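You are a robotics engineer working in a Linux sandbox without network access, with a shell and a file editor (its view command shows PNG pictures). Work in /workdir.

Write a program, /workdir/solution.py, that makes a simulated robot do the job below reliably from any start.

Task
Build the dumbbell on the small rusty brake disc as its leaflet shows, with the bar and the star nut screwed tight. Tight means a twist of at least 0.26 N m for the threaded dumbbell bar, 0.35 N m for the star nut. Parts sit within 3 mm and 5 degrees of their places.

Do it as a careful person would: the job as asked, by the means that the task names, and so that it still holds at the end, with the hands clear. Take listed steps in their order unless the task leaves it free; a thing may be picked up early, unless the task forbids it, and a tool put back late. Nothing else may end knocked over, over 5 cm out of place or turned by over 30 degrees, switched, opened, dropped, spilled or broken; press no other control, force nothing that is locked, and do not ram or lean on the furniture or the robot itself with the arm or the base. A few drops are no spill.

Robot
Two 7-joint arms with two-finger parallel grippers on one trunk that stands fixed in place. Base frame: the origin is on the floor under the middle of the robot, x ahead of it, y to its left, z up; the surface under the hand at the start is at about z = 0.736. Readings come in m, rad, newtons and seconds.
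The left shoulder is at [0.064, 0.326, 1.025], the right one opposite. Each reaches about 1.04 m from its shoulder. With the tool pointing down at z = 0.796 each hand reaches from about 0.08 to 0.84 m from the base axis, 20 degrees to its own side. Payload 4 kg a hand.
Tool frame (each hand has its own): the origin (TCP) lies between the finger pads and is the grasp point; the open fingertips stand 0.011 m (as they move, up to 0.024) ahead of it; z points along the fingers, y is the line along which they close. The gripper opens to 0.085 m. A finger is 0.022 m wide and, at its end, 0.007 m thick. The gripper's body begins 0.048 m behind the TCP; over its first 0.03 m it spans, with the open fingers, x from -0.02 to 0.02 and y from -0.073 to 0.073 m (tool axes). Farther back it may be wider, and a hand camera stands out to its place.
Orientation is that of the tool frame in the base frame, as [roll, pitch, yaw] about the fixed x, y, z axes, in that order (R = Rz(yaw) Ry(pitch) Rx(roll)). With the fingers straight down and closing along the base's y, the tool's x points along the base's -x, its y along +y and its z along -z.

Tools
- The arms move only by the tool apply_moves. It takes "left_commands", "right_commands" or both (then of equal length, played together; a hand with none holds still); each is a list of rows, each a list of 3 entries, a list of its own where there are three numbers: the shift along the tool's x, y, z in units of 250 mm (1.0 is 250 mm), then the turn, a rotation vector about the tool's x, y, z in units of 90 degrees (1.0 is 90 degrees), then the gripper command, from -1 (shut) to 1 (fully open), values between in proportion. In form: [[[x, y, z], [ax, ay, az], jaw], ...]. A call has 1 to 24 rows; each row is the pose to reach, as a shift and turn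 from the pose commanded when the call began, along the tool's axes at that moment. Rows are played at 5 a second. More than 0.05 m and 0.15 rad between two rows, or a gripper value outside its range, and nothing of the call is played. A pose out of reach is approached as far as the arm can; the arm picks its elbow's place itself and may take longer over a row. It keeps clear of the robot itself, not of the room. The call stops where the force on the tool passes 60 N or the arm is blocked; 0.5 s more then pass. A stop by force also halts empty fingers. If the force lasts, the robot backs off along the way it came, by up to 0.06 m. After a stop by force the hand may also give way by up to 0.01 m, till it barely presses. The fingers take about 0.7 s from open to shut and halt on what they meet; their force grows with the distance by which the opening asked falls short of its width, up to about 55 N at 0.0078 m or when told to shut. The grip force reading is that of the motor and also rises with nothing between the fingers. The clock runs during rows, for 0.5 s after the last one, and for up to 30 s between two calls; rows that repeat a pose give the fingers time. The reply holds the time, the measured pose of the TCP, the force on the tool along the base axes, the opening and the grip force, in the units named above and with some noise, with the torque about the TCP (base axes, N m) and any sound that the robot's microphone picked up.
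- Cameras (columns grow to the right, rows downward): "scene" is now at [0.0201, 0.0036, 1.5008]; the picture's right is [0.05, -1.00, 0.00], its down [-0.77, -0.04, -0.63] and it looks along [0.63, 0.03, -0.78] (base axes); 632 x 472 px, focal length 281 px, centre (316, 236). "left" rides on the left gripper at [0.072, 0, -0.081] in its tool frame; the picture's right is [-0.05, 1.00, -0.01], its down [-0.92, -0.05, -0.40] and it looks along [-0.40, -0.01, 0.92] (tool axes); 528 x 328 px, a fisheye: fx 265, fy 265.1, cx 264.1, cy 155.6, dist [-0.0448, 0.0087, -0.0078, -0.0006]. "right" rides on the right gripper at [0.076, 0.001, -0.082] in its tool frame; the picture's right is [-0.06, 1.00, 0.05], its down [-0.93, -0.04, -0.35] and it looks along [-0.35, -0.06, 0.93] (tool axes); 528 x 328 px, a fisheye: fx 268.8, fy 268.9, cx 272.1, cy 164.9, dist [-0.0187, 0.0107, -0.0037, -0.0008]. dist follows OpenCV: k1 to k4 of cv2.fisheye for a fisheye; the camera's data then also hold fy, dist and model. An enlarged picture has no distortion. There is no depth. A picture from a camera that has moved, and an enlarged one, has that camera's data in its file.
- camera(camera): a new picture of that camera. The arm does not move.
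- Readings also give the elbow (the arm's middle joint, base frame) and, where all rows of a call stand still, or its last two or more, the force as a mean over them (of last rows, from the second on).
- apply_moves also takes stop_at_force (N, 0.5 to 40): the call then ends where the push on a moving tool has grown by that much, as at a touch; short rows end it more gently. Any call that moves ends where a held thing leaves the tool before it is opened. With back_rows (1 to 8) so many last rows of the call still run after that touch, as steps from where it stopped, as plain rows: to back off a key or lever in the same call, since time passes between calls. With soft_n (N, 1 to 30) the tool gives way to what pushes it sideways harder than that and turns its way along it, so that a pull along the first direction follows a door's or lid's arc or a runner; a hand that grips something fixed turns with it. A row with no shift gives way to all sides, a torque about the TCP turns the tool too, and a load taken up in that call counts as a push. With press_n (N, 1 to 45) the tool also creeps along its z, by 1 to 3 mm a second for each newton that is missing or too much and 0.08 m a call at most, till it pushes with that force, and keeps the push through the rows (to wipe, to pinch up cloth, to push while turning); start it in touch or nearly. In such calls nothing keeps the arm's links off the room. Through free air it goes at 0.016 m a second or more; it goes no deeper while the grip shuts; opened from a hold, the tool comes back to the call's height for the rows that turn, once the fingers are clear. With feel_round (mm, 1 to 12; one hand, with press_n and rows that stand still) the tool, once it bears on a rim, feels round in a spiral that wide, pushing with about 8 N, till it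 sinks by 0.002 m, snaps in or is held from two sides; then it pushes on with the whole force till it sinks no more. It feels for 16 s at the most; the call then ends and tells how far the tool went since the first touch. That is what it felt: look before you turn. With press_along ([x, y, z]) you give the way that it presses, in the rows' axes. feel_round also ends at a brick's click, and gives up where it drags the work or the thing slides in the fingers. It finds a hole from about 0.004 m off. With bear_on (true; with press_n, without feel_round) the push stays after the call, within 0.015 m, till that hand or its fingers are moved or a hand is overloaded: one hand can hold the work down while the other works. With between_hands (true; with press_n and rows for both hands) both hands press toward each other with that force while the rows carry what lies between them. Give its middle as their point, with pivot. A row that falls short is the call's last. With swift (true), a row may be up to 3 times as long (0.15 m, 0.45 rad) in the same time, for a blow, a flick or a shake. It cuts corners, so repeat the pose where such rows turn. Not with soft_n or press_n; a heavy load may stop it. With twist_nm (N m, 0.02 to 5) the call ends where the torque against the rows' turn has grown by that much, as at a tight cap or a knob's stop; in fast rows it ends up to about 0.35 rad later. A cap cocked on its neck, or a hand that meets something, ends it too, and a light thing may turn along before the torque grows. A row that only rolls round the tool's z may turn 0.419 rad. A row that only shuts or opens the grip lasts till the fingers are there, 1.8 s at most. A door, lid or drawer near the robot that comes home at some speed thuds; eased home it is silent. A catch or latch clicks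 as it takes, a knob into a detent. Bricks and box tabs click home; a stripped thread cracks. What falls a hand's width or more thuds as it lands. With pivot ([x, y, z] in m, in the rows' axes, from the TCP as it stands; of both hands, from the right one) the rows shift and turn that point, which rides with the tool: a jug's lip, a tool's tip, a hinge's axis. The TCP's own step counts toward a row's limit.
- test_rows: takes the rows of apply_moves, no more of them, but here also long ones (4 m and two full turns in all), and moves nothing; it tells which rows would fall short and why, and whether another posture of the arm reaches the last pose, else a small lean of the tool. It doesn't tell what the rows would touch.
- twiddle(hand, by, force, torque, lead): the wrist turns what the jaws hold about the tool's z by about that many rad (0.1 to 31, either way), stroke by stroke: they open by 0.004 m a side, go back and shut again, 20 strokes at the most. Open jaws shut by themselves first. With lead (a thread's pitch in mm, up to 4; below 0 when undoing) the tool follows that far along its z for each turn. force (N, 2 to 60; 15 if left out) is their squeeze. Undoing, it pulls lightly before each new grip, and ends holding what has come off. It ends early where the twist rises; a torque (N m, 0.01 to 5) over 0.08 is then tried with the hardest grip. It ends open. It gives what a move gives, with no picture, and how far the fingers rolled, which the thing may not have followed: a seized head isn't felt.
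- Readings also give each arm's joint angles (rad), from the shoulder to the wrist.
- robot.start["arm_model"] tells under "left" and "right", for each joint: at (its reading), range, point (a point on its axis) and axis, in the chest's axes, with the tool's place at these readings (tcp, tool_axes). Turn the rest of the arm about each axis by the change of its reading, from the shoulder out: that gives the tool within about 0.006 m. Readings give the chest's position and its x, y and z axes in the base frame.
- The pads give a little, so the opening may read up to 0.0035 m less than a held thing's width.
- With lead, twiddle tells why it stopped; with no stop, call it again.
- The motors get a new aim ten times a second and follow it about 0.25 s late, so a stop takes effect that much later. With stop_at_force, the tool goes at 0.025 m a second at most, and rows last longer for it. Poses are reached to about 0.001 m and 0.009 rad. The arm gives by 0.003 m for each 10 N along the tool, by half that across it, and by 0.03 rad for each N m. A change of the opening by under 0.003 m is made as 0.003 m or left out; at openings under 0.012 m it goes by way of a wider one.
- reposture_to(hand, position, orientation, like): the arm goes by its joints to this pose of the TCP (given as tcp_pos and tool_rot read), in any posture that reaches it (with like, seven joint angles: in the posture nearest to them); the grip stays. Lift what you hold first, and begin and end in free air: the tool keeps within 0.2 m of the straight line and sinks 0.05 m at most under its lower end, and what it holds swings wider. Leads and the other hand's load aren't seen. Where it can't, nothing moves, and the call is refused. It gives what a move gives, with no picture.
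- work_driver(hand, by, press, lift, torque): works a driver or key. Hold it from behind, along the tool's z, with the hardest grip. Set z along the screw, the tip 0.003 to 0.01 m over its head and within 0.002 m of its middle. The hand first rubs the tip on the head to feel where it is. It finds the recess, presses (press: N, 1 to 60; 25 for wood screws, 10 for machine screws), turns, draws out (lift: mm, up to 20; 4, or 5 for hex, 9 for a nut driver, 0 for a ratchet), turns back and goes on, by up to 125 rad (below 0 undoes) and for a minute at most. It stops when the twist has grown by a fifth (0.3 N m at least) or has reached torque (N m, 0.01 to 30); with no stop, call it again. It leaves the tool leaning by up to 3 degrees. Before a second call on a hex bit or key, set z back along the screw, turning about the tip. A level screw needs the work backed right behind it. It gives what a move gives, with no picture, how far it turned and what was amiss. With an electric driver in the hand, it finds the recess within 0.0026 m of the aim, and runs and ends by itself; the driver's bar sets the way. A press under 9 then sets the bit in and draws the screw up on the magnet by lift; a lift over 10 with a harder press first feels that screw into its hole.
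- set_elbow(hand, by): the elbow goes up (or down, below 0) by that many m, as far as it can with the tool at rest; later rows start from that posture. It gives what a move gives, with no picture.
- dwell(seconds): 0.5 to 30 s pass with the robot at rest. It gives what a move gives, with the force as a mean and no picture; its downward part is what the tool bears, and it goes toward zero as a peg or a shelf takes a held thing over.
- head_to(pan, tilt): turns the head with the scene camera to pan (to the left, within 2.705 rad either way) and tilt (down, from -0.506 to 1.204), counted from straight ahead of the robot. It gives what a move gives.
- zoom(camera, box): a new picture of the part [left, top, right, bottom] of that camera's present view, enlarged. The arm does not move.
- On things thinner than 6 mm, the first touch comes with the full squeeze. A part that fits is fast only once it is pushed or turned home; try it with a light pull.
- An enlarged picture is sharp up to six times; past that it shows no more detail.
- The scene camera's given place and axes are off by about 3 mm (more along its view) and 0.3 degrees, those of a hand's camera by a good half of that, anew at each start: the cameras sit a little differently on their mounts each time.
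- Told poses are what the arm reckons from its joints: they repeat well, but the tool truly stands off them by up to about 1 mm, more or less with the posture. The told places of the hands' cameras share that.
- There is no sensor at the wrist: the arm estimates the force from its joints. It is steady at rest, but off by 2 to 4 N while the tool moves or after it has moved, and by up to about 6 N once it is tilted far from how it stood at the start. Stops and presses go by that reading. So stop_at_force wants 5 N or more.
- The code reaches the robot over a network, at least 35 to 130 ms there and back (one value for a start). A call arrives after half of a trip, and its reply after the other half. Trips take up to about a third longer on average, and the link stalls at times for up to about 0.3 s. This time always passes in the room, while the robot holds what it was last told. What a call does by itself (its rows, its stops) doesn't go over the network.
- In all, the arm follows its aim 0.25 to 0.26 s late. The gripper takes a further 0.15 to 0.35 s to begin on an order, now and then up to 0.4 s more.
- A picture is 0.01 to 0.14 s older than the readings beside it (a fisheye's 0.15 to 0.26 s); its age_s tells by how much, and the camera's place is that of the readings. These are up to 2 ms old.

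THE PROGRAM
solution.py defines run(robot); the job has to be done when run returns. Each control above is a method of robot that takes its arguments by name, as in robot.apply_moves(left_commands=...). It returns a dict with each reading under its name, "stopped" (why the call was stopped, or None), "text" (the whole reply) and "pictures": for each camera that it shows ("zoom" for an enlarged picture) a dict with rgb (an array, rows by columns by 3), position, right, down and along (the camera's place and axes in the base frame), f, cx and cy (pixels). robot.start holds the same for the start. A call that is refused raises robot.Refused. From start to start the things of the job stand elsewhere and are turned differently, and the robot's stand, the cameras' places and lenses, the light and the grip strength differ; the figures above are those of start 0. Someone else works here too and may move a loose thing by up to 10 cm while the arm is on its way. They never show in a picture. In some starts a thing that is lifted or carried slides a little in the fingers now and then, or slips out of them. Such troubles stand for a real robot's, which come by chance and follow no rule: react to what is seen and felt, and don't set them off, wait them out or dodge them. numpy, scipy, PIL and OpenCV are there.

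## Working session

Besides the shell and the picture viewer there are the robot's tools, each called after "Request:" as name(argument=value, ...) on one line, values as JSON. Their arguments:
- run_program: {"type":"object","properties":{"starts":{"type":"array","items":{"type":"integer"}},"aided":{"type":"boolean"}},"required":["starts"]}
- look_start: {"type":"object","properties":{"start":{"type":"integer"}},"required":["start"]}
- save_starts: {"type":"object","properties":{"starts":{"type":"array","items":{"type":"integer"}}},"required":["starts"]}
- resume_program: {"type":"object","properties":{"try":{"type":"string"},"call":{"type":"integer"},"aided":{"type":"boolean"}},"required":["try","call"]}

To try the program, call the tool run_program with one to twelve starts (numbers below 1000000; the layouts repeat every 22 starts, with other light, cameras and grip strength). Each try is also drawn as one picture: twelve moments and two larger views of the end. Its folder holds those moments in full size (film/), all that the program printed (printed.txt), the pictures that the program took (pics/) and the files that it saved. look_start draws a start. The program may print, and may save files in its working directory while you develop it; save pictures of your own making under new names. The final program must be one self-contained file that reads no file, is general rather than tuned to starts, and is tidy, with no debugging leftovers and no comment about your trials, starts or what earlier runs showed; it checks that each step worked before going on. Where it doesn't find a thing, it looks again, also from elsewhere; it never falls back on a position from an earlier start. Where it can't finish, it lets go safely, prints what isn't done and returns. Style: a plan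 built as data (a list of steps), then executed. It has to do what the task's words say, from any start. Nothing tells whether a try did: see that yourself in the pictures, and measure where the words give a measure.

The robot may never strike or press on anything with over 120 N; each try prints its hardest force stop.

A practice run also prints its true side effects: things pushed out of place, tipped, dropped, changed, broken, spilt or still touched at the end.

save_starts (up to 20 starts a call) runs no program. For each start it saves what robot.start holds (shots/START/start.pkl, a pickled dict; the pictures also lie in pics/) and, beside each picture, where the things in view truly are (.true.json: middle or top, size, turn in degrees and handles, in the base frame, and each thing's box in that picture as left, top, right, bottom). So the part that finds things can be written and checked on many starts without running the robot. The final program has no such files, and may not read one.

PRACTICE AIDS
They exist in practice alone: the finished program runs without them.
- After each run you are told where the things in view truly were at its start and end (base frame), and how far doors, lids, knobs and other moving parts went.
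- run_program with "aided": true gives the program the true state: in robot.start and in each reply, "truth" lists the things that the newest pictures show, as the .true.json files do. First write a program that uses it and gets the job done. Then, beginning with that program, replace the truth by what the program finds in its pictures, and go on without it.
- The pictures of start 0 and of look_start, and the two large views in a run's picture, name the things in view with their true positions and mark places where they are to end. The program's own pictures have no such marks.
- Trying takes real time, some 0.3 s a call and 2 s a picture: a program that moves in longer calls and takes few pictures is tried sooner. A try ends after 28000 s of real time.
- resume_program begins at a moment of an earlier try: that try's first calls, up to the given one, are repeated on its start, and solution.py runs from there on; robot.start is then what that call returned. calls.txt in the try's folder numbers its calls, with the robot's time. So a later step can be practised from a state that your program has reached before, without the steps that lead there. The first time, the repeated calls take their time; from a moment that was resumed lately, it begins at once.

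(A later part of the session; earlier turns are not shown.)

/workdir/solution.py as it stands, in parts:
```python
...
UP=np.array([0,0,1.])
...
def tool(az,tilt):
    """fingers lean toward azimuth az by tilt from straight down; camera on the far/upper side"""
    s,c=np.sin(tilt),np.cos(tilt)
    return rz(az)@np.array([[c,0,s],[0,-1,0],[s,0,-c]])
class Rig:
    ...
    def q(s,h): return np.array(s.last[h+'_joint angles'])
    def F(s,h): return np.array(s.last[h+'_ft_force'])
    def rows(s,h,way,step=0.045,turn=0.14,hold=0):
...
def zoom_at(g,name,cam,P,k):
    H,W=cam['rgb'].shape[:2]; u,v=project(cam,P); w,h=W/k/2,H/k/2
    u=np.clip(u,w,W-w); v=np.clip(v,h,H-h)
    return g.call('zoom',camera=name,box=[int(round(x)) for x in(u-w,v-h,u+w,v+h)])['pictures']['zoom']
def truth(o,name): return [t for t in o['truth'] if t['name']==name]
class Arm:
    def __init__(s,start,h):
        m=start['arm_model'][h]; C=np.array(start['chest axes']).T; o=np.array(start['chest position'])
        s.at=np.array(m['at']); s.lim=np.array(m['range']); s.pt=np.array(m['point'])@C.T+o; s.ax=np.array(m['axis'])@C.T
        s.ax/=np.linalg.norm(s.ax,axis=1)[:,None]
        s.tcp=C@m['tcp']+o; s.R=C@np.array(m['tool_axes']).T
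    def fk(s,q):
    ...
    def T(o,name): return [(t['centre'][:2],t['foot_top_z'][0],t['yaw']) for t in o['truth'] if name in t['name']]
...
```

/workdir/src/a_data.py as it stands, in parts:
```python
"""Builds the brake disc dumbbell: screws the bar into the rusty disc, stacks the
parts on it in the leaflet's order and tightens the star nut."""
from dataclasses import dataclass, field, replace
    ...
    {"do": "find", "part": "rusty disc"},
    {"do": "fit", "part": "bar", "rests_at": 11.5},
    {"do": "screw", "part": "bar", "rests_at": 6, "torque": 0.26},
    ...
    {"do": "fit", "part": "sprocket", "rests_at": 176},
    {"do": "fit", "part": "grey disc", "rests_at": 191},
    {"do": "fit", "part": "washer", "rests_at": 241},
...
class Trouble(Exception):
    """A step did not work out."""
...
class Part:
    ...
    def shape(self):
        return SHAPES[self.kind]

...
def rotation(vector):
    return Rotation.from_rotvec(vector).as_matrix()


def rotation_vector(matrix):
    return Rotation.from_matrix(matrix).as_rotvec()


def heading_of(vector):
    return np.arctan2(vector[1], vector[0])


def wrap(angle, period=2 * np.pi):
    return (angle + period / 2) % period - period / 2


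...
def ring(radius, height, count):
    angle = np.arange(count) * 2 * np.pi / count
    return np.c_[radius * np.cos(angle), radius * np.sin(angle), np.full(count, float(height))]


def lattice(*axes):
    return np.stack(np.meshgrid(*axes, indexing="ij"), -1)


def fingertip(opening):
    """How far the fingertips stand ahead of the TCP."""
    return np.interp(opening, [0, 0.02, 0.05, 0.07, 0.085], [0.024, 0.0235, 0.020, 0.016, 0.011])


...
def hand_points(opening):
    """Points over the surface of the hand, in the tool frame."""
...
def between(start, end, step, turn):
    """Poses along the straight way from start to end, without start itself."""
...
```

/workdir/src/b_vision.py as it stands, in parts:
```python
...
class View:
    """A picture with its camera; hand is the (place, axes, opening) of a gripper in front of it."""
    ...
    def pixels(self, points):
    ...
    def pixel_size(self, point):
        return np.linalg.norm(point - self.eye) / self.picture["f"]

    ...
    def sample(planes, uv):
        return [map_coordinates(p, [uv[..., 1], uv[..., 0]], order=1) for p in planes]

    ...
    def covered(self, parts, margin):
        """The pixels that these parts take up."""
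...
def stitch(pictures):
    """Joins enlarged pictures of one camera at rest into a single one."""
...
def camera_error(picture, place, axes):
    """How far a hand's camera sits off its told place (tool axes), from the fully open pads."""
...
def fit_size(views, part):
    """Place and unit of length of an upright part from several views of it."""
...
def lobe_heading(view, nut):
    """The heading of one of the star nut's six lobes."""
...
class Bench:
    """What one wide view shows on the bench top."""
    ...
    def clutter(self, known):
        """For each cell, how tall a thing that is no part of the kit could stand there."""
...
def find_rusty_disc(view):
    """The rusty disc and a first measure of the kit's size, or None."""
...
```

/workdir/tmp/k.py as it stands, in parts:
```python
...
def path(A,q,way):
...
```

View /workdir/tmp/c.png

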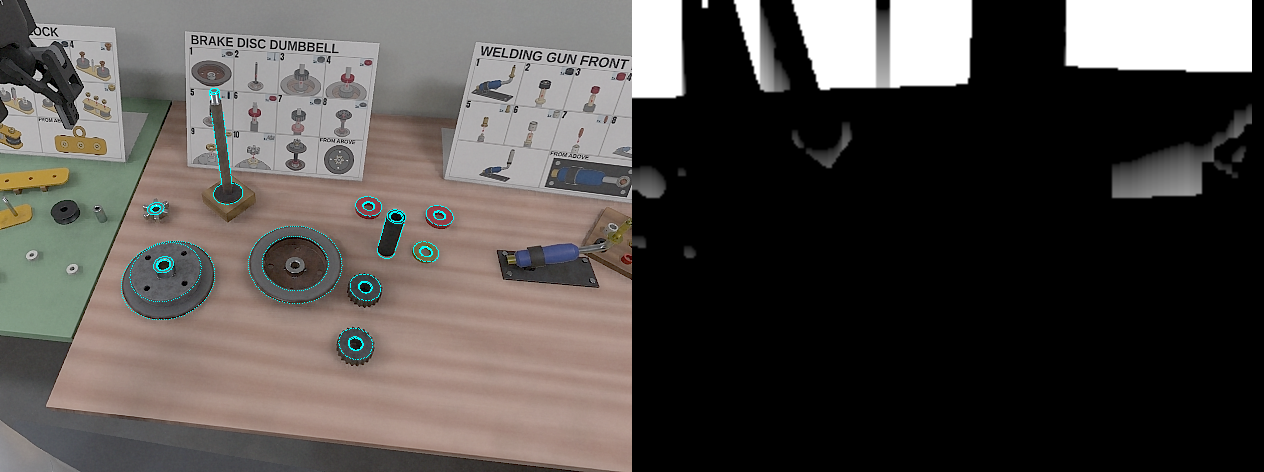

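```bash
cd /workdir && cat > src/c_plan.py <<'EOF'
# ---------------------------------------------------------------- planning

# Resting postures: x of the TCP, inward heading, tilt, and joint angles (right arm) to be near.
POSTURES = {
    "upright": (0.42, 0.0, 0.0, [-0.5, 0.15, -0.45, 1.4, 0.05, 1.6, 0.0]),
    "slanted": (0.53, 0.8, SLANT, [-0.75, 0.17, -0.15, 1.8, 2.05, -1.2, -1.35]),
}


class Arm:
    """Kinematics of one arm, to foresee how its joints follow a way of the tool."""

    def __init__(self, start, hand):
        model = start["arm_model"][hand]
        chest, origin = np.array(start["chest axes"]), np.array(start["chest position"])
        self.at, self.range = np.array(model["at"]), np.array(model["range"])
        self.points = np.array(model["point"]) @ chest + origin
        self.axes = np.array(model["axis"]) @ chest
        self.axes /= np.linalg.norm(self.axes, axis=1, keepdims=True)
        self.tcp = np.array(model["tcp"]) @ chest + origin
        self.tool = (np.array(model["tool_axes"]) @ chest).T
        self.rests = {}
        for name, (x, heading, tilt, near) in POSTURES.items():
            pose = np.array([x, 0.39 * SIDE[hand], 1.15]), tool(-SIDE[hand] * heading, tilt)
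            self.rests[name] = pose, self.solve(pose, np.append(near[:6], -SIDE[hand] * near[6]))

    def forward(self, joints):
        """The tool's place and axes, and each joint's point and axis."""
        turn, shift, points, axes = np.eye(3), np.zeros(3), [], []
        for point, axis, own in zip(self.points, self.axes, rotation(self.axes * (joints - self.at)[:, None])):
            points.append(turn @ point + shift)
            axes.append(turn @ axis)
            shift = shift + turn @ (point - own @ point)
            turn = turn @ own
        return turn @ self.tcp + shift, turn @ self.tool, np.array(points), np.array(axes)

    def solve(self, pose, joints):
        for _ in range(25):
            place, turn, points, axes = self.forward(joints)
            miss = np.r_[pose[0] - place, 0.3 * rotation_vector(pose[1] @ turn.T)]
            if np.linalg.norm(miss) < 5e-4:
                return joints
            jacobian = np.r_[np.cross(axes, place - points).T, 0.3 * axes.T]
            change = jacobian.T @ np.linalg.solve(jacobian @ jacobian.T + 1e-4 * np.eye(6), miss)
            joints = joints + change * min(1, 0.3 / np.abs(change).max())
        return None

    def follow(self, joints, poses):
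        """The joints at each pose, or None if they come near a limit or have to whip round."""
        track = []
        for pose in poses:
            new = self.solve(pose, joints)
            if new is None or np.abs(new - joints).max() > 0.45:
                return None
            spare = np.minimum(new - self.range[:, 0], self.range[:, 1] - new)
            if (spare < [0.3, 0.2, 0.3, 0.06, 0.25, 0.1, 0.25]).any() or new[3] < 0.22:
                return None
            joints = new
            track.append(new)
        return track

    def links(self, joints):
        """Points along the middle of the arm, from the upper arm to the gripper's body."""
        place, turn, points, _ = self.forward(joints)
        corners = [(points[1] + points[3]) / 2, points[3], points[5], place - 0.2 * turn[:, 2]]
        return np.vstack([np.linspace(a, b, 6) for a, b in zip(corners, corners[1:])])


def trace(poses):
    """Closely spaced poses along a way through the given ones."""
    return poses[:1] + [p for a, b in zip(poses, poses[1:]) for p in between(a, b, 0.03, 0.12)]


def raised(pose, by):
    return pose[0] + by * UP, pose[1]


def gap_to(parts, points):
    """The least distance from the points to the parts, each taken as solid down to the bench."""
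    gap = 1.0
    for part in parts:
        out = np.linalg.norm(points[:, :2] - part.foot[:2], axis=1)
        for _, radius, _, top in part.shape.tubes:
            gap = min(gap, np.maximum(out - radius * part.unit, points[:, 2] - part.at(top)[2]).min())
    return gap


def grasp_pose(part, heading, tilt):
    """Where the tool holds a part. A leaning tool takes it near the pads' lowest corner."""
    radius, height = part.shape.held_by
    axes = tool(heading, tilt)
    corner = np.array([-0.011 if tilt else 0.0, 0, fingertip(2 * radius * part.unit)])
    beyond = np.interp(tilt, [0, 0.4, SLANT, 1.2], [0, -0.004, 0.002, 0.012]) + (part.kind == "grip") * 0.004
    ahead = np.array([np.cos(heading), np.sin(heading), 0])
    return part.at(height) + beyond * ahead - axes @ corner, axes


@dataclass
class Job:
    """How one hand brings one part to its place."""
    hand: str
    part: Part
    heading: float
    tilt: float
    opening: float
    posture: str = ""
    enter: list = None     # from rest to where the hand sights the target
    fetch: list = None     # from there to just over the part
    carry: list = None     # from there to just over the target
    leave: list = None     # from there back to rest


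class Planner:
    """Chooses grasps and ways that the arms can follow and that touch nothing."""

    def __init__(self, arms, built, loose, clutter):
        self.arms, self.built, self.loose = arms, built, loose
        self.base = built[0]
        self.high = self.base.at(280)[2] + 0.06
        self.clutter = {}
        for cells in (1, 3, 6, 15):
            disc = cv2.getStructuringElement(cv2.MORPH_ELLIPSE, (2 * cells + 1,) * 2)
            self.clutter[cells * Bench.CELL] = cv2.dilate(clutter, disc)

    def clutter_gap(self, points):
        i = np.clip(np.searchsorted(Bench.XS, points[:, 0]), 0, len(Bench.XS) - 1)
        j = np.clip(np.searchsorted(Bench.YS, points[:, 1]), 0, len(Bench.YS) - 1)
        free = [margin for margin, heights in self.clutter.items()
                if ((heights[i, j] == 0) | (points[:, 2] > self.base.foot[2] + heights[i, j] + 0.01)).all()]
        return max(free, default=0.0)

    def gap(self, poses, body, parts):
        points = np.vstack([place + body @ axes.T for place, axes in poses])
        return min(gap_to(parts, points), self.clutter_gap(points))

    def track(self, hand, joints, poses):
        """The joints along a way, if the arm follows it clear of the things and the other arm."""
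        track = self.arms[hand].follow(joints, trace(poses))
        if track is None:
            return None
        links = np.vstack([self.arms[hand].links(q) for q in track[::2]])
        inward = -SIDE[hand] * links[:, 1]
        if (gap_to(self.built + self.loose, links) < 0.06 or self.clutter_gap(links) < 0.05
                or inward.max() > 0.2 or (inward[links[:, 0] < 0.22] > -0.14).any()
                or links[:, 2].min() < self.base.foot[2] + 0.1):
            return None
        return track

    def ways(self, hand, low, far, body, parts):
        """Clear ways from a pose over a part to one over the dumbbell, the lowest first."""
        least = max(low[0][2], far[0][2])
        homeward = self.arms[hand].rests["upright"][0][0] - low[0]
        for level in [z for z in (least, least + 0.05, least + 0.11) if z < self.high] + [max(least, self.high)]:
            for lift, pull in ((1.0, 0.0), (0.1, 0.3), (0.02, 0.55)):
                gate = np.append((low[0] + pull * homeward)[:2], level), low[1]
                way = [low, raised(low, min(lift, level - low[0][2])), gate, raised(far, level - far[0][2]), far]
                if self.gap(trace(way[1:-1]), body, parts) > 0.014:
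                    yield way

    def grasps(self, kind):
        """Each clear grasp of a part of this kind, the most promising first."""
        rated = []
        for part in (p for p in self.loose if p.kind == kind):
            others = self.built + [p for p in self.loose if p is not part]
            first, count = (heading_of(part.turn[:, 1]), 6) if kind == "star nut" else (0.0, 36)
            for rank, tilt in enumerate(part.shape.tilts):
                for play in (0.018, 0.009):
                    opening = min(2 * part.shape.held_by[0] * part.unit + play, 0.085)
                    body = hand_points(opening)
                    for heading in wrap(first + np.arange(count) * 2 * np.pi / count):
                        gap = self.gap([grasp_pose(part, heading, tilt)], body, others)
                        for hand, arm in self.arms.items():
                            out = part.foot - arm.points[1]
                            twist = abs(wrap(heading - heading_of(out) + SIDE[hand] * 0.6 * (tilt > 0.7)))
                            cost = (1.5 * rank + 0.7 * twist + 3 * np.hypot(*out[:2]) + 0.8 * (play < 0.01)
                                    - 130 * min(gap, 0.02))
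                            if gap > 0.0025:
                                rated.append((cost, Job(hand, part, heading, tilt, opening)))
        return [job for _, job in sorted(rated, key=lambda r: r[0])]

    def seats(self, job, height):
        """Clear poses in which the hand can leave the part at its place."""
        there = replace(job.part, foot=self.base.at(height))
        others = [p for p in self.loose if p is not job.part]
        out = heading_of(self.base.foot - self.arms[job.hand].points[1])
        if job.tilt > 0.7:
            headings = out - SIDE[job.hand] * np.array([0.65, 0.45, 0.85, 1.05, 0.25, 1.25, 1.45, 0.05])
        else:
            headings = out + np.array([0, 0.5, -0.5]) + 0.5 * wrap(job.heading - out)
        poses = [grasp_pose(there, heading, job.tilt) for heading in headings]
        gaps = [min(self.gap([pose], hand_points(job.opening), others), 0.016) for pose in poses]
        return [poses[i] for i in np.argsort(np.negative(gaps), kind="stable")[:3] if gaps[i] > 0.005]

    def complete(self, job, seat, height):
        """The job with all its ways, or None if the arm cannot do it so."""
        part, bar = job.part, job.part.kind == "bar"
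        others = self.built + [p for p in self.loose if p is not part]
        posture = "slanted" if job.tilt > 0.7 else "upright"
        rest, joints = self.arms[job.hand].rests[posture]
        grasp = grasp_pose(part, job.heading, job.tilt)
        hover = raised(grasp, 0.04)
        over = raised(seat, ((HUB_TOP if bar else 267) - height) * part.unit + 0.03)
        body = hand_points(job.opening)[::3]
        load = np.vstack([part.place(ring(r, z, 24)) for _, r, z, _ in part.shape.tubes])
        loaded = np.vstack([body, (load - grasp[0]) @ grasp[1]])
        back = np.cross(over[1][:, 1], UP) * (0.09 if bar else 0.06 * np.cos(job.tilt) ** 2)
        sight = over[0] + back, over[1]
        enter = [rest, raised(sight, max(self.high - sight[0][2], 0)), sight]
        leave = [raised(over, max(self.high - over[0][2], 0)), rest]
        if self.gap(trace(enter), body, others + [part]) < 0.012:
            return None
        for carry in self.ways(job.hand, hover, over, loaded, others):
            if bar:
                fetch = [enter[1], raised(hover, self.high - hover[0][2]), hover]
            else:
                fetch = carry[-2::-1]
            if self.track(job.hand, joints, enter + fetch + [grasp] + carry + [seat] + leave):
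                return replace(job, posture=posture, enter=enter[1:], fetch=fetch, carry=carry, leave=leave)
        return None

    def job(self, kind, height):
        for job in self.grasps(kind):
            place, axes = grasp_pose(job.part, job.heading, job.tilt)
            wrist = np.linalg.norm(place - 0.31 * axes[:, 2] - self.arms[job.hand].points[1])
            if 0.26 < wrist < 0.73:
                for seat in self.seats(job, height):
                    whole = self.complete(job, seat, height)
                    if whole:
                        return whole
        raise Trouble(f"no hand can take the {kind} without touching something else")

    def steadying(self, hand):
        """A way for shut fingers from rest to just over the rusty disc's rim."""
        rest, joints = self.arms[hand].rests["slanted"]
        out = heading_of(self.base.foot - self.arms[hand].points[1])
        body = hand_points(0.0)
        for need in (0.016, 0.005):
            for aside in (0.0, 0.5, -0.5, 0.9, -0.9):
                for heading in out - SIDE[hand] * np.array([0.65, 0.45, 0.85, 1.05, 0.25, 1.25]):
                    axes = tool(heading, SLANT)
                    spot = self.base.at(30) - 72 * self.base.unit * rotation((heading + aside) * UP)[:, 0]
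                    touch = spot - axes @ [-0.011, 0, fingertip(0.0)], axes
                    off = touch[0] + (spot - self.base.at(30)) + 0.05 * UP, axes
                    way = [rest, raised(off, self.high - off[0][2]), off, raised(touch, 0.008)]
                    if self.gap(trace([off, touch]), body, self.loose) > need and self.track(hand, joints, way):
                        return way
        return None


EOF
cat > src/d_robot.py <<'EOF'
# ------------------------------------------------------------------- robot

class Hand:
    """One arm with its gripper and camera."""

    def __init__(self, robot, name, readings):
        self.robot, self.name, self.readings = robot, name, readings
        self.arm = Arm(robot.start, name)
        self.jaw, self.posture = 1.0, None
        self.lens = robot.start["pictures"][name]
        self.mount = (View(self.lens).eye - self.place) @ self.axes, View(self.lens).axes @ self.axes
        self.camera_error = np.zeros(3)

    def reading(self, what):
        return np.array(self.readings[f"{self.name}_{what}"], float)

    @property
    def place(self):
        return self.reading("tcp_pos")

    @property
    def axes(self):
        return Rotation.from_euler("xyz", self.reading("tool_rot")).as_matrix()

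    @property
    def pose(self):
        return self.place, self.axes

    @property
    def opening(self):
        return float(self.reading("gripper_width"))

    def play(self, rows, **options):
        """Plays rows of (shift, turn, jaw) in metres and radians; tells why they stopped."""
        commands = [[(np.array(s) / 0.25).tolist(), (np.array(t) / (np.pi / 2)).tolist(), float(j)]
                    for s, t, j in rows]
        reply = self.robot.apply_moves(**{f"{self.name}_commands": commands}, **options)
        self.readings.update(reply)
        return reply["stopped"]

    def rows_to(self, poses):
        place, axes = self.pose
        return [((p - place) @ axes, rotation_vector(axes.T @ r), self.jaw) for p, r in poses]

    def travel(self, way, step=0.04):
        """Goes through free air by way of these poses."""
        poses = []
        for a, b in zip([self.pose] + way, way):
            if np.linalg.norm(a[0] - b[0]) + np.linalg.norm(a[1] - b[1]) > 1e-6:
                poses += between(a, b, step, 0.125)
        for first in range(0, len(poses), 22):
            stopped = self.play(self.rows_to(poses[first:first + 22]))
            aim = poses[first:first + 22][-1]
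            if stopped or np.linalg.norm(self.place - aim[0]) > 0.008 or np.linalg.norm(self.axes - aim[1]) > 0.035:
                raise Trouble(f"the {self.name} hand did not get there ({stopped or 'it fell short'})")

    def settle(self, pose):
        self.travel([pose])
        for _ in range(2):
            if np.linalg.norm(self.place - pose[0]) > 0.0005:
                self.travel([pose])

    def feel(self, pose, force=10):
        """Moves slowly to the pose; true if the tool met something on the way."""
        before = None
        for _ in range(6):
            stopped = self.play(self.rows_to(between(self.pose, pose, 0.04, 0.1)), stop_at_force=force)
            if not stopped:
                return False
            if "force" not in stopped:
                raise Trouble(stopped)
            if before is not None and np.linalg.norm(self.place - before) < 0.0012:
                break
            before, force = self.place, 12
        return True

    def grip(self, opening):
        self.jaw = float(np.clip(opening / 0.0425 - 1, -1, 1))
        self.play([(np.zeros(3), np.zeros(3), self.jaw)] * 2)

    def roll(self, angle, step, sink=0.0, wait=0, **options):
        """Turns the tool about its own axis, clockwise from above; tells how far it went and if it stopped."""
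        count = int(np.ceil(abs(angle) / step))
        rows = [(sink * UP * i / count, angle * UP * i / count, self.jaw) for i in range(1, count + 1)]
        axes, joint = self.axes, self.reading("joint angles")[6]
        stopped = self.play(rows + rows[-1:] * wait, **options)
        roughly = self.reading("joint angles")[6] - joint
        return roughly + wrap(heading_of((axes.T @ self.axes)[:, 0]) - roughly), stopped

    def twist(self):
        return self.reading("moment")[2]

    def rest(self, posture):
        """From its resting place, takes up a known posture."""
        (place, axes), joints = self.arm.rests[posture]
        if np.abs(self.reading("joint angles") - joints).max() > 0.2:
            self.readings.update(self.robot.reposture_to(
                hand=self.name, position=place.tolist(), like=joints.tolist(),
                orientation=Rotation.from_matrix(axes).as_euler("xyz").tolist()))
        self.posture = posture

    def calibrate(self):
        """Finds where the camera truly sits; the fingers must be fully open."""
        picture = self.robot.camera(camera=self.name)["pictures"][self.name]
        error, match = camera_error(picture, *self.pose)
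        if match > 0.4:
            self.camera_error = error

    def look(self, point, radius):
        """An enlarged view of what lies within radius of a point."""
        place, axes = self.pose
        right, down, along = self.mount[1] @ axes.T
        whole = View(dict(self.lens, position=place + axes @ self.mount[0], right=right, down=down, along=along))
        half = np.clip(self.lens["f"] * np.arctan2(radius, np.linalg.norm(point - whole.eye)), 44, 150)
        picture = enlarge(self.robot, self.name, whole, whole.pixels(point), (half, half))
        return View(picture, axes @ self.camera_error, (place, axes, self.opening))


def enlarge(robot, camera, view, centre, half):
    half = np.minimum(half, view.size / 2)
    centre = np.clip(centre, half, view.size - half)
    box = np.r_[centre - half, centre + half].round().astype(int).tolist()
    picture = robot.zoom(camera=camera, box=box)["pictures"]["zoom"]
    return dict(picture, cx=picture["cx"] - 0.5, cy=picture["cy"] - 0.5)


EOF
cat > src/e_build.py <<'EOF'
class Builder:
    """Carries out the steps of the plan and checks each of them."""

    def __init__(self, robot):
        self.robot = robot
        readings = dict(robot.start)
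        self.hands = {name: Hand(robot, name, readings) for name in SIDE}
        self.head = View(robot.start["pictures"]["scene"])
        self.head_error = np.zeros(3)
        self.base = None       # the rusty disc
        self.stack = []        # kind and height of each part on it
        self.loose = []
        self.clutter = None
        self.lobes = 0.0       # heading of a lobe of the star nut on the bar

    def built(self):
        return [self.base] + [Part(kind, self.base.at(z), self.base.unit) for kind, z in self.stack]

    def planner(self):
        arms = {name: hand.arm for name, hand in self.hands.items()}
        return Planner(arms, self.built(), self.loose, self.clutter)

    # Looking

    def overview(self):
        """The bench as the head sees it, from two enlarged halves."""
        corners = self.head.pixels(lattice([0.27, 0.97], [-0.56, 0.56], [BENCH_GUESS]).reshape(-1, 3))
        top = self.head.pixels(np.array([0.82, 0.1, BENCH_GUESS + 0.3]))
        low, high = np.minimum(corners.min(0), top), corners.max(0)
        half = (high - low) / (3.9, 2)
        halves = [enlarge(self.robot, "scene", self.head, centre, half) for centre in (low + half, high - half)]
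        return View(stitch(halves), self.head_error)

    def head_look(self, point, radius):
        half = radius / self.head.pixel_size(point)
        picture = enlarge(self.robot, "scene", self.head, self.head.pixels(point), (1.33 * half, half))
        return View(picture, self.head_error)

    def views_from_above(self):
        """Views of the bench from each hand's camera, high over it."""
        for x in (0.58, 0.42):
            for hand in self.hands.values():
                hand.rest("upright")
                rest = hand.pose
                hand.grip(0.085)
                hand.settle((np.array([x, 0.18 * SIDE[hand.name], rest[0][2] - 0.03]), tool(0, 0.35)))
                picture = self.robot.camera(camera=hand.name)["pictures"][hand.name]
                view = View(picture, hand.axes @ hand.camera_error, (*hand.pose, hand.opening))
                hand.travel([rest])
                yield view

    def spot(self, view):
        """Updates where the loose parts lie; those that this view cannot show keep their places."""
        bench = Bench(view, self.base.foot[2], self.base.unit)
        waiting = [step["part"] for step in PLAN if step["do"] == "fit"][len(self.stack):]
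        found = []
        for kind in (k for k in SHAPES if k in waiting):
            known = self.built() + found
            hidden = view.covered(known, 20)
            seen = [p for p in bench.find(kind, waiting.count(kind), known) if p.match > 0.2]
            kept = [p for p in self.loose if p.kind == kind
                    and all(np.linalg.norm(p.foot - s.foot) > 0.02 for s in seen)
                    and (view.hand or View.sample([hidden], view.pixels(p.foot[None]))[0][0])]
            for part in seen:
                if kind == "star nut":
                    part.turn = rotation(lobe_heading(view, part) * UP)
            found += sorted(seen + kept, key=lambda p: -p.match)[:waiting.count(kind)]
        blocks = [Part("block", p.at(-BAR_FOOT_IN_BLOCK), p.unit) for p in found if p.kind == "bar"]
        self.loose = found + (blocks or [p for p in self.loose if p.kind == "block"])
        return bench

    def survey(self, needed=None):
        """Sees where everything lies now; looks from elsewhere for a needed part that is not seen."""
        view = self.overview()
        base = fit(view, self.base, 0.012)
        if base.match < 0.35:
            base = next(iter(Bench(view, self.base.foot[2], self.base.unit).find("rusty disc", 1, [])), None)
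            if base is None:
                raise Trouble("the rusty disc is not to be seen")
        self.base = base
        self.clutter = self.spot(view).clutter(self.built() + self.loose)
        views = self.views_from_above()
        while needed and not any(p.kind == needed for p in self.loose):
            view = next(views, None)
            if view is None:
                raise Trouble(f"the {needed} is not to be seen")
            self.spot(view)

    def sight(self, hand, part, reach, depth=0.0, least=0.3):
        """Measures a part closely with a hand's camera."""
        radius, height = part.shape.circles[0]
        radius = max(radius, min(part.shape.radius, 45)) + 25 * (part.kind in ("bar", "grip"))
        for _ in range(2):
            view = hand.look(part.at(height), radius * part.unit + reach)
            seen = fit(view, part, reach, depth)
            if seen.match > least:
                if part.kind == "star nut":
                    seen.turn = rotation(lobe_heading(view, seen) * UP)
                return seen
        raise Trouble(f"the {part.kind} is not where it was expected")

    def sight_axis(self, hand):
        """Where this hand has to go to be over the dumbbell's axis, at the bench's height."""
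        if not self.stack:
            return self.sight(hand, self.base, 0.012).foot
        kind, height = self.stack[-1]
        if kind not in ("grey disc", "washer", "star nut"):
            kind, height = "bar tip", self.stack[0][1]
        return self.sight(hand, Part(kind, self.base.at(height), self.base.unit), 0.007).at(-height)

    # Finding the rusty disc

    def find(self, step):
        """Measures the rusty disc, and by it the kit's size, the bench's height and the head's error."""
        for hand in self.hands.values():
            if hand.posture is None:
                place = hand.arm.rests["upright"][0][0]
                hand.travel([raised(hand.pose, place[2] - hand.place[2]), (place, hand.axes)])
                hand.calibrate()
                hand.rest("upright")
        disc = find_rusty_disc(self.overview())
        disc = disc or next(filter(None, map(find_rusty_disc, self.views_from_above())), None)
        if disc is None:
            raise Trouble("the rusty disc is not to be seen")
        hand = self.hands["left" if disc.foot[1] > 0 else "right"]
        rest, views = hand.pose, []
        for aside in (0.1, -0.08):
            hand.settle((disc.foot + [-0.09, aside * SIDE[hand.name], 0.37], tool(0, 0.25)))
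            views.append(hand.look(disc.foot, 0.12))
        hand.travel([rest])
        first, second = (fit(view, disc, 0.024, 0.024) for view in views)
        rays = np.c_[first.at(30) - views[0].eye, views[1].eye - second.at(30)]
        gain = np.linalg.lstsq(rays, views[1].eye - views[0].eye, rcond=None)[0][0]
        unit = first.unit * gain
        disc = fit_size(views, replace(first, unit=unit, foot=views[0].eye + gain * rays[:, 0] - 30 * unit * UP))
        if disc.match < 0.35:
            raise Trouble("the rusty disc could not be measured")
        self.head_error += disc.foot - fit(self.head_look(disc.foot, 0.13), disc, 0.024).foot
        self.base = disc

    # Putting a part on

    def fit(self, step):
        kind, height = step["part"], step["rests_at"]
        self.survey(kind)
        job = self.planner().job(kind, height)
        hand = self.hands[job.hand]
        hand.rest(job.posture)
        hand.grip(0.085)
        mark = fit(self.head_look(self.base.foot, 0.13), self.base, 0.012)
        way_out = job.leave[-1:]
        try:
            hand.travel(job.enter)
            way_out = job.enter[:1] + way_out
            axis = self.sight_axis(hand)
            hand.grip(job.opening)
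            hand.travel(job.fetch)
            way_back = way_out = job.fetch[::-1] + way_out
            part, grasp = self.pick_up(hand, job)
            try:
                hand.travel(job.carry, step=0.03)
                now = fit(self.head_look(self.base.foot, 0.13), mark, 0.012)
                if now.match < 0.2 or np.linalg.norm(now.foot - mark.foot) > 0.002:
                    raise Trouble("the rusty disc has been moved")
                part = self.lower(hand, part, grasp, axis, height)
            except Trouble:
                self.put_back(hand, job, grasp)
                way_out = way_back
                raise
            way_out = job.leave
            hand.grip(job.opening)
            self.stack.append((kind, height))
            self.lobes = heading_of(part.turn[:, 0])
        finally:
            self.withdraw(hand, way_out)

    @staticmethod
    def holds(hand, part):
        return abs(hand.opening - 2 * part.shape.held_by[0] * part.unit + 0.001) < 0.004

    @staticmethod
    def withdraw(hand, way):
        """Rises straight up to the way's height and follows it."""
        hand.travel([raised(hand.pose, max(way[0][0][2] - hand.place[2], 0))] + way)

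    def pick_up(self, hand, job):
        """Looks at the part from just above and grips it; gives the part and the tool's pose."""
        try:
            part = self.sight(hand, job.part, 0.011)
        except Trouble:
            self.loose.remove(job.part)
            raise
        heading = job.heading
        if part.kind == "star nut":
            heading += wrap(heading_of(part.turn[:, 1]) - heading, LOBE)
        grasp = grasp_pose(part, heading, job.tilt)
        hand.travel([raised(grasp, 0.033)])
        if hand.feel(grasp):
            raise Trouble(f"the fingers met something beside the {part.kind}")
        hand.settle(grasp)
        hand.grip(0)
        if not self.holds(hand, part):
            hand.grip(job.opening)
            raise Trouble(f"the fingers did not close on the {part.kind}")
        across = hand.axes[:, 1]
        return replace(part, foot=part.foot - across * (across @ (part.foot - hand.place))), hand.pose

    def put_back(self, hand, job, grasp):
        """Returns the way that the part was carried and, if it is still held, sets it down."""
        way = trace(job.carry)
        nearest = int(np.argmin([np.linalg.norm((p - hand.place) * (1, 1, 0.2)) for p, _ in way]))
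        self.withdraw(hand, way[nearest::-1])
        if hand.opening > 0.01:
            hand.settle(raised(grasp, 0.025))
            hand.feel(raised(grasp, -0.001))
        hand.grip(job.opening)

    @staticmethod
    def carried(part, then, now):
        """A held part after the tool went from one pose to another."""
        turn = now[1] @ then[1].T
        return replace(part, foot=now[0] + turn @ (part.foot - then[0]), turn=turn @ part.turn)

    def in_hand(self, hand, part):
        """Measures how the held part lies in the fingers now."""
        if not self.holds(hand, part):
            raise Trouble(f"the {part.kind} slipped out of the fingers")
        if part.kind == "bar":
            return part
        view = hand.look(part.at(part.shape.circles[0][1]), 0.045)
        level = fit(view, part, 0.009, 0.012)
        leaning = fit(view, level, 0.004, 0.006, lean=hand.axes[:, 1])
        best = leaning if leaning.match > level.match + 0.04 else level
        return best if best.match > 0.3 else part

    def lower(self, hand, part, grasp, axis, height):
        """Lines the held part up with the axis and lowers it until it rests at its height."""
        mouth = (HUB_TOP if part.kind == "bar" else 267) * part.unit
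        seat = height * part.unit
        for aside in np.vstack([np.zeros((2, 3)), ring(0.0018, 0, 5), ring(0.0035, 0, 7)]):
            part, grasp = self.in_hand(hand, self.carried(part, grasp, hand.pose)), hand.pose
            upright = rotation(np.cross(part.turn[:, 2], UP))
            lowest = axis + aside + upright @ (grasp[0] - part.foot), upright @ grasp[1]
            hand.settle(raised(lowest, mouth + 0.008))
            hand.feel(raised(lowest, seat - 0.005))
            reached = self.carried(part, grasp, hand.pose)
            if reached.foot[2] - axis[2] < seat + 0.003:
                return reached
            hand.travel([raised(hand.pose, lowest[0][2] + mouth + 0.015 - hand.place[2])], step=0.015)
        raise Trouble(f"the {part.kind} does not go on")

    # Screwing

    def screw(self, step):
        """One hand steadies the rusty disc while the other screws the part down."""
        self.survey()
        planner = self.planner()
        for turning, steadying in (("left", "right"), ("right", "left")):
            way = planner.steadying(steadying)
            if way:
                break
        else:
            raise Trouble("no hand can steady the rusty disc")
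        hand, helper = self.hands[turning], self.hands[steadying]
        hand.rest("upright")
        helper.rest("slanted")
        rest = hand.pose
        out = heading_of(self.base.foot - hand.arm.points[1])
        axes = tool(out, 0)
        lookout = self.base.at(280) + 0.04 * UP - 0.06 * axes[:, 0], axes
        helper.grip(0)
        hand.grip(0.085)
        try:
            helper.travel(way[1:])
            helper.play(helper.rows_to([helper.pose] * 8), press_n=22, bear_on=True,
                        press_along=(-UP @ helper.axes).tolist())
            if helper.reading("ft_force")[2] < 10:
                raise Trouble("the steadying hand did not meet the rusty disc")
            hand.travel([lookout])
            index = [kind for kind, _ in self.stack].index(step["part"])
            part = Part(step["part"], self.sight_axis(hand) + self.stack[index][1] * self.base.unit * UP,
                        self.base.unit)
            turns = (self.stack[index][1] - step["rests_at"]) / THREAD_PITCH
            self.wind(hand, part, out, turns * 2 * np.pi, step["torque"])
            self.stack[index] = step["part"], step["rests_at"]
        finally:
            hand.grip(0.085)
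            self.withdraw(hand, [lookout, rest])
            self.withdraw(helper, way[::-1])

    def wind(self, hand, part, out, expected, torque):
        """Turns the part clockwise, stroke by stroke, until it holds well over the asked torque."""
        nut = part.kind == "star nut"
        width = 2 * part.shape.held_by[0] * part.unit
        heading = out + 2.0
        if nut:
            heading += wrap(self.lobes + np.pi / 2 - heading, LOBE)
        place = part.at(4 if nut else 212) + fingertip(width) * UP
        hand.grip(width + 0.016)
        hand.settle((np.append(place[:2], hand.place[2]), tool(heading, 0)))
        if hand.feel((place, tool(heading, 0))):
            raise Trouble(f"the fingers met something beside the {part.kind}")
        hand.settle((place, tool(heading, 0)))
        lead = THREAD_PITCH * part.unit / (2 * np.pi)
        turned = 0.0
        while turned < expected + 3 * np.pi:
            hand.grip(0)
            if not self.holds(hand, part):
                raise Trouble(f"the fingers did not close on the {part.kind}")
            idle, stroke, tight = hand.twist(), 0.0, False
            while stroke < 4 * LOBE - 0.05 and not tight:
                ahead, left = expected - 2.0 - turned - stroke, 4 * LOBE - stroke
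                if ahead > 0.3:
                    angle, step, limit = min(left, ahead), 0.25, 0.5
                else:
                    angle, step, limit = min(left, 1.9), 0.08, 0.3
                went, stopped = hand.roll(angle, step, sink=angle * lead, twist_nm=limit)
                stroke += went
                if stopped or hand.twist() - idle > 0.2:
                    went, tight = self.tighten(hand, idle, torque)
                    stroke += went
            turned += stroke
            hand.grip(width + 0.016)
            if tight:
                return
            hand.roll(-4 * LOBE, 0.4)
        raise Trouble(f"the {part.kind} turns without getting tight")

    @staticmethod
    def tighten(hand, idle, torque):
        """Turns on in small steps, feeling the twist at rest; gives the angle and whether it is tight."""
        angle, twists = 0.0, []
        for _ in range(14):
            angle += hand.roll(0.04, 0.04, wait=2)[0]
            twists.append(hand.twist() - idle)
            if twists[-1] > torque + 0.33 or (len(twists) > 2 and max(twists[-3:]) < 0.18):
                break
        return angle, max(twists) > torque + 0.2


def run(robot):
    builder = Builder(robot)
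    for number, step in enumerate(PLAN):
        for _ in range(4):
            try:
                getattr(builder, step["do"])(step)
                break
            except (Trouble, robot.Refused) as trouble:
                print(f"{step['do']} {step['part']}: {trouble}")
        else:
            print("Not done:", ", ".join(f"{s['do']} {s['part']}" for s in PLAN[number:]))
            return
    print("The dumbbell is built, with the bar and the star nut tight.")
EOF
cat > dev/hook.py <<'EOF'


# ---- development hooks
import pickle, traceback, time
_LOG=open('log.txt','w'); _FITS=[]; _ST={'n':0,'truth':[],'t':0}; _VIEWS=[]
_NAME={'rusty disc':'rusty','grey disc':'grey','bar':'threaded','bar tip':'threaded','grip':'dumbbell grip','sprocket':'timing','guard':'hand g','washer':'thick brass','star nut':'star','block':'bar block'}
def _log(*a): print(_ST['n'],*a,file=_LOG,flush=True)
def _mm(v): return np.round(np.array(v)*1e3,1).tolist()
def _err(p):
    c=[(np.r_[t['centre'][:2],t['foot_top_z'][0]],t) for t in _ST['truth'] if t['name'].startswith(_NAME[p.kind])]
    if not c: return ''
    f,t=min(c,key=lambda x:np.linalg.norm(x[0]-p.foot)); return f"err {_mm(p.foot-f)} tilt {t['tilt']} yaw {t['yaw']}"
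class _Spy:
    def __init__(s,r): s.r=r; s.start=r.start; s.Refused=r.Refused
    def __getattr__(s,n):
        def f(**k):
            _ST['n']+=1; o=getattr(s.r,n)(**k)
            if o.get('truth'): _ST['truth']=o['truth']
            if n=='apply_moves':
                h='left' if 'left_commands' in k else 'right'
                ex=[l for l in o['text'].split('\n') if not l.startswith(('time_s','left','right','chest','head','stopped'))]
                _log('  mv',h[0],o['time_s'],len(k[h+'_commands']),{a:b for a,b in k.items() if 'comm' not in a and 'along' not in a} or '',o[h+'_tcp_pos'],o[h+'_tool_rot'][2],'F',o[h+'_ft_force'],'Mz',o[h+'_moment'][2],'w',o[h+'_gripper_width'],'q',np.round(o[h+'_joint angles'],1).tolist(),(o['stopped'] or '')[:90],ex or '')
            return o
        return f
_fit=fit
def fit(view,part,reach,depth=0.0,lean=None):
    r=_fit(view,part,reach,depth,lean)
    who=traceback.extract_stack(limit=2)[0].name
    if view.hand or who in('fit','survey') or reach>0.02:
        _log('FIT',who,'hand' if view.hand else 'head',r.kind,'m %.2f'%r.match,'moved',_mm(r.foot-part.foot),'lean %.1f'%np.degrees(np.arccos(min(1,r.turn[2,2]))),_err(r))
        if view.hand: _FITS.append(dict(n=_ST['n'],who=who,pic=view.picture,eye=view.eye,hand=view.hand,part=vars(part).copy(),res=vars(r).copy(),args=(reach,depth,lean),truth=_ST['truth']))
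    return r
def _wrap(cls,name,after):
    old=getattr(cls,name)
    def new(*a,**k):
        t=time.process_time(); r=old(*a,**k); after(r,time.process_time()-t,*a); return r
    setattr(cls,name,new)
def _spot(r,t,b,view):
    _log('SPOT %.1fs'%t,[(p.kind,_mm(p.foot[:2]),round(float(p.match),2),_err(p)[4:].split(' tilt')[0]) for p in b.loose]); _VIEWS.append(dict(n=_ST['n'],pic=view.picture,eye=view.eye,hand=view.hand,base=vars(b.base).copy(),stack=list(b.stack),loose=[vars(p).copy() for p in b.loose],truth=_ST['truth']))
_wrap(Builder,'spot',_spot)
_wrap(Builder,'find',lambda r,t,b,s:_log('BASE',_mm(b.base.foot),'unit %.4f'%(b.base.unit*1e3),b.base.match,_err(b.base),'head',_mm(b.head_error),'cams',[_mm(h.camera_error) for h in b.hands.values()]))
_wrap(Planner,'job',lambda j,t,*a:_log('JOB %.1fs'%t,j.part.kind,j.hand,_mm(j.part.foot),'heading %.2f'%j.heading,j.tilt,'open',_mm(j.opening)))
_wrap(Builder,'lower',lambda r,t,b,h,p,g,axis,height:_log('LOWERED',r.kind,_mm(r.foot-axis-UP*height*r.unit),_err(r)))
_run=run
def run(robot):
    try: _run(_Spy(robot))
    finally: pickle.dump(dict(fits=_FITS,views=_VIEWS),open('data.pkl','wb'))
EOF
cat > tmp/pl.py <<'EOF'
import sys,glob,json,pickle,time; sys.path[:0]=['.']
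exec(''.join(open(f).read() for f in sorted(glob.glob('src/*.py'))))
NAME={'rusty disc':'rusty','grey disc':'grey','bar':'threaded','grip':'dumbbell grip','sprocket':'timing','guard':'hand g','washer':'thick brass','star nut':'star'}
def load(s):
    S=pickle.load(open(f'shots/{s}/start.pkl','rb')); T=json.load(open(f'shots/{s}/pics/000_scene.true.json'))['things']; u=T[0]['size'][0]/170
    P=[Part(k,np.r_[t['centre'][:2],t['foot_top_z'][0]],u,rotation(UP*np.radians(t['yaw']))) for k,n in NAME.items() for t in T if t['name'].startswith(n)]
    return {h:Arm(S,h) for h in SIDE},P
def sim(arms,P,verbose=True):
    base=P[0]; loose=P[1:]+[Part('block',p.at(-17),p.unit) for p in P if p.kind=='bar']; built=[base]; out=[]; ok=True
    cl=np.zeros((len(Bench.XS),len(Bench.YS)),'f4'); cl[Bench.XS>max(p.foot[0] for p in P)+0.08]=.3
    cl[np.ix_((Bench.XS>.5)&(Bench.XS<.66),Bench.YS<min(p.foot[1] for p in P)-.06)]=.08
    for st in PLAN[1:]:
        t=time.time(); pl=Planner(arms,built,loose,cl)
        if st['do']=='screw':
            r='R' if pl.steadying('right') else 'L' if pl.steadying('left') else 'FAIL'; out.append('hold'+r); ok&=r!='FAIL'; continue
        try: j=pl.job(st['part'],st['rests_at']); p=j.part; out.append(f"{st['part'][:3]} {j.hand[0]}{j.heading:.1f}/{j.tilt:.1f}"+(f" {time.time()-t:.0f}s" if time.time()-t>3 else ''))
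        except Trouble: p=[p for p in loose if p.kind==st['part']][0]; out.append(f"FAIL {p.kind} {p.foot[:2].round(2)} {len(pl.grasps(p.kind))} {time.time()-t:.0f}s"); ok=False
        loose.remove(p); built.append(Part(p.kind,base.at(st['rests_at'] if p.kind!='bar' else 6),p.unit))
    if verbose or not ok: print(' | '.join(out if verbose else [o for o in out if 'FAIL' in o]),flush=True)
    return ok
if __name__=='__main__':
    for s in range(12): print(s,end=' '); sim(*load(s))
EOF
python3 tmp/pl.py
```

```text
0 bar l-0.7/1.2 | holdR | spr r1.6/1.0 | gua r1.0/1.0 | gri l-1.0/1.0 | gua l-1.6/1.0 | spr r1.2/1.0 | gre l-0.2/0.0 | was r0.9/0.0 | sta l-1.3/0.5 | holdR
1 bar l-0.9/1.2 | holdR | spr r1.4/1.0 | gua r1.2/1.0 | gri r1.0/1.0 | gua r0.3/1.0 | spr r1.2/1.0 | gre l-0.2/0.0 | was r-1.0/0.0 | sta l-0.0/0.5 | holdR
2 bar l-0.7/1.2 | holdR | spr r1.4/1.0 | gua l-1.2/1.0 | gri r1.0/1.0 | gua r-0.9/1.0 | spr r1.2/1.0 | gre l0.0/0.0 | was r0.7/0.0 | sta l-0.1/0.0 | holdR
3 bar l-0.9/1.2 | holdR | spr l-1.0/1.0 4s | gua r0.9/1.0 | gri r1.0/1.0 | gua l-0.9/1.0 | spr r1.0/1.0 | gre l-0.2/0.0 | was r0.2/0.5 18s | sta l0.0/0.5 | holdR
4 bar l-1.0/1.2 | holdR | spr r0.9/1.0 | gua r-0.3/1.0 | gri r1.0/1.0 | gua r0.7/1.0 | spr l-0.7/1.0 | gre l-0.2/0.0 | was r0.3/0.0 | sta l0.1/0.0 | holdR
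5 bar l-1.0/1.2 | holdR | spr r1.4/1.0 | gua r0.9/1.0 | gri r1.0/1.0 | gua l-0.9/1.0 | spr r1.0/1.0 | gre l-0.2/0.0 | was r0.2/0.0 | sta l-0.8/0.0 | holdR
6 bar l-1.0/1.2 | holdR | spr r1.2/1.0 | gua r0.5/1.0 | gri r1.0/1.0 | gua l-1.0/1.0 8s | spr r1.0/1.0 | gre l-0.2/0.0 | was r0.5/0.0 | sta l0.2/0.5 | holdR
7 bar l-0.9/1.2 | holdR | spr r1.0/1.0 | gua r0.7/1.0 | gri r1.0/1.0 | gua r0.0/1.0 | spr l-1.4/1.0 | gre r0.9/0.0 | was r-0.7/0.0 | sta l0.4/0.5 | holdR
8 bar l-0.9/1.2 | holdR | spr r1.0/1.0 | gua r1.9/1.0 | gri r1.0/1.0 | gua r0.3/1.0 | spr r0.9/1.0 | gre l-0.3/0.0 | was r1.4/0.0 | sta l0.2/0.5 | holdR
9 bar l-1.0/1.2 | holdR | spr l-0.9/1.0 | gua r0.7/1.0 | gri r0.9/1.0 | gua r0.7/1.0 | spr r0.9/1.0 | gre l-0.3/0.0 | was r0.2/0.0 | sta l0.3/0.0 | holdR
10 bar l-0.7/1.2 | holdR | spr r1.7/1.0 | gua r1.2/1.0 3s | gri r1.0/1.0 | gua l-1.0/1.0 | spr l-0.5/1.0 | gre l-0.2/0.0 | was r0.2/0.0 | sta l-2.5/0.0 | holdR
11 bar l-0.9/1.2 | holdR | spr r1.2/1.0 | gua r-0.2/1.0 | gri r1.0/1.0 | gua r1.2/1.0 | spr r1.0/1.0 | gre l-0.2/0.0 | was r1.4/0.0 | sta l-0.1/0.5 | holdR
```

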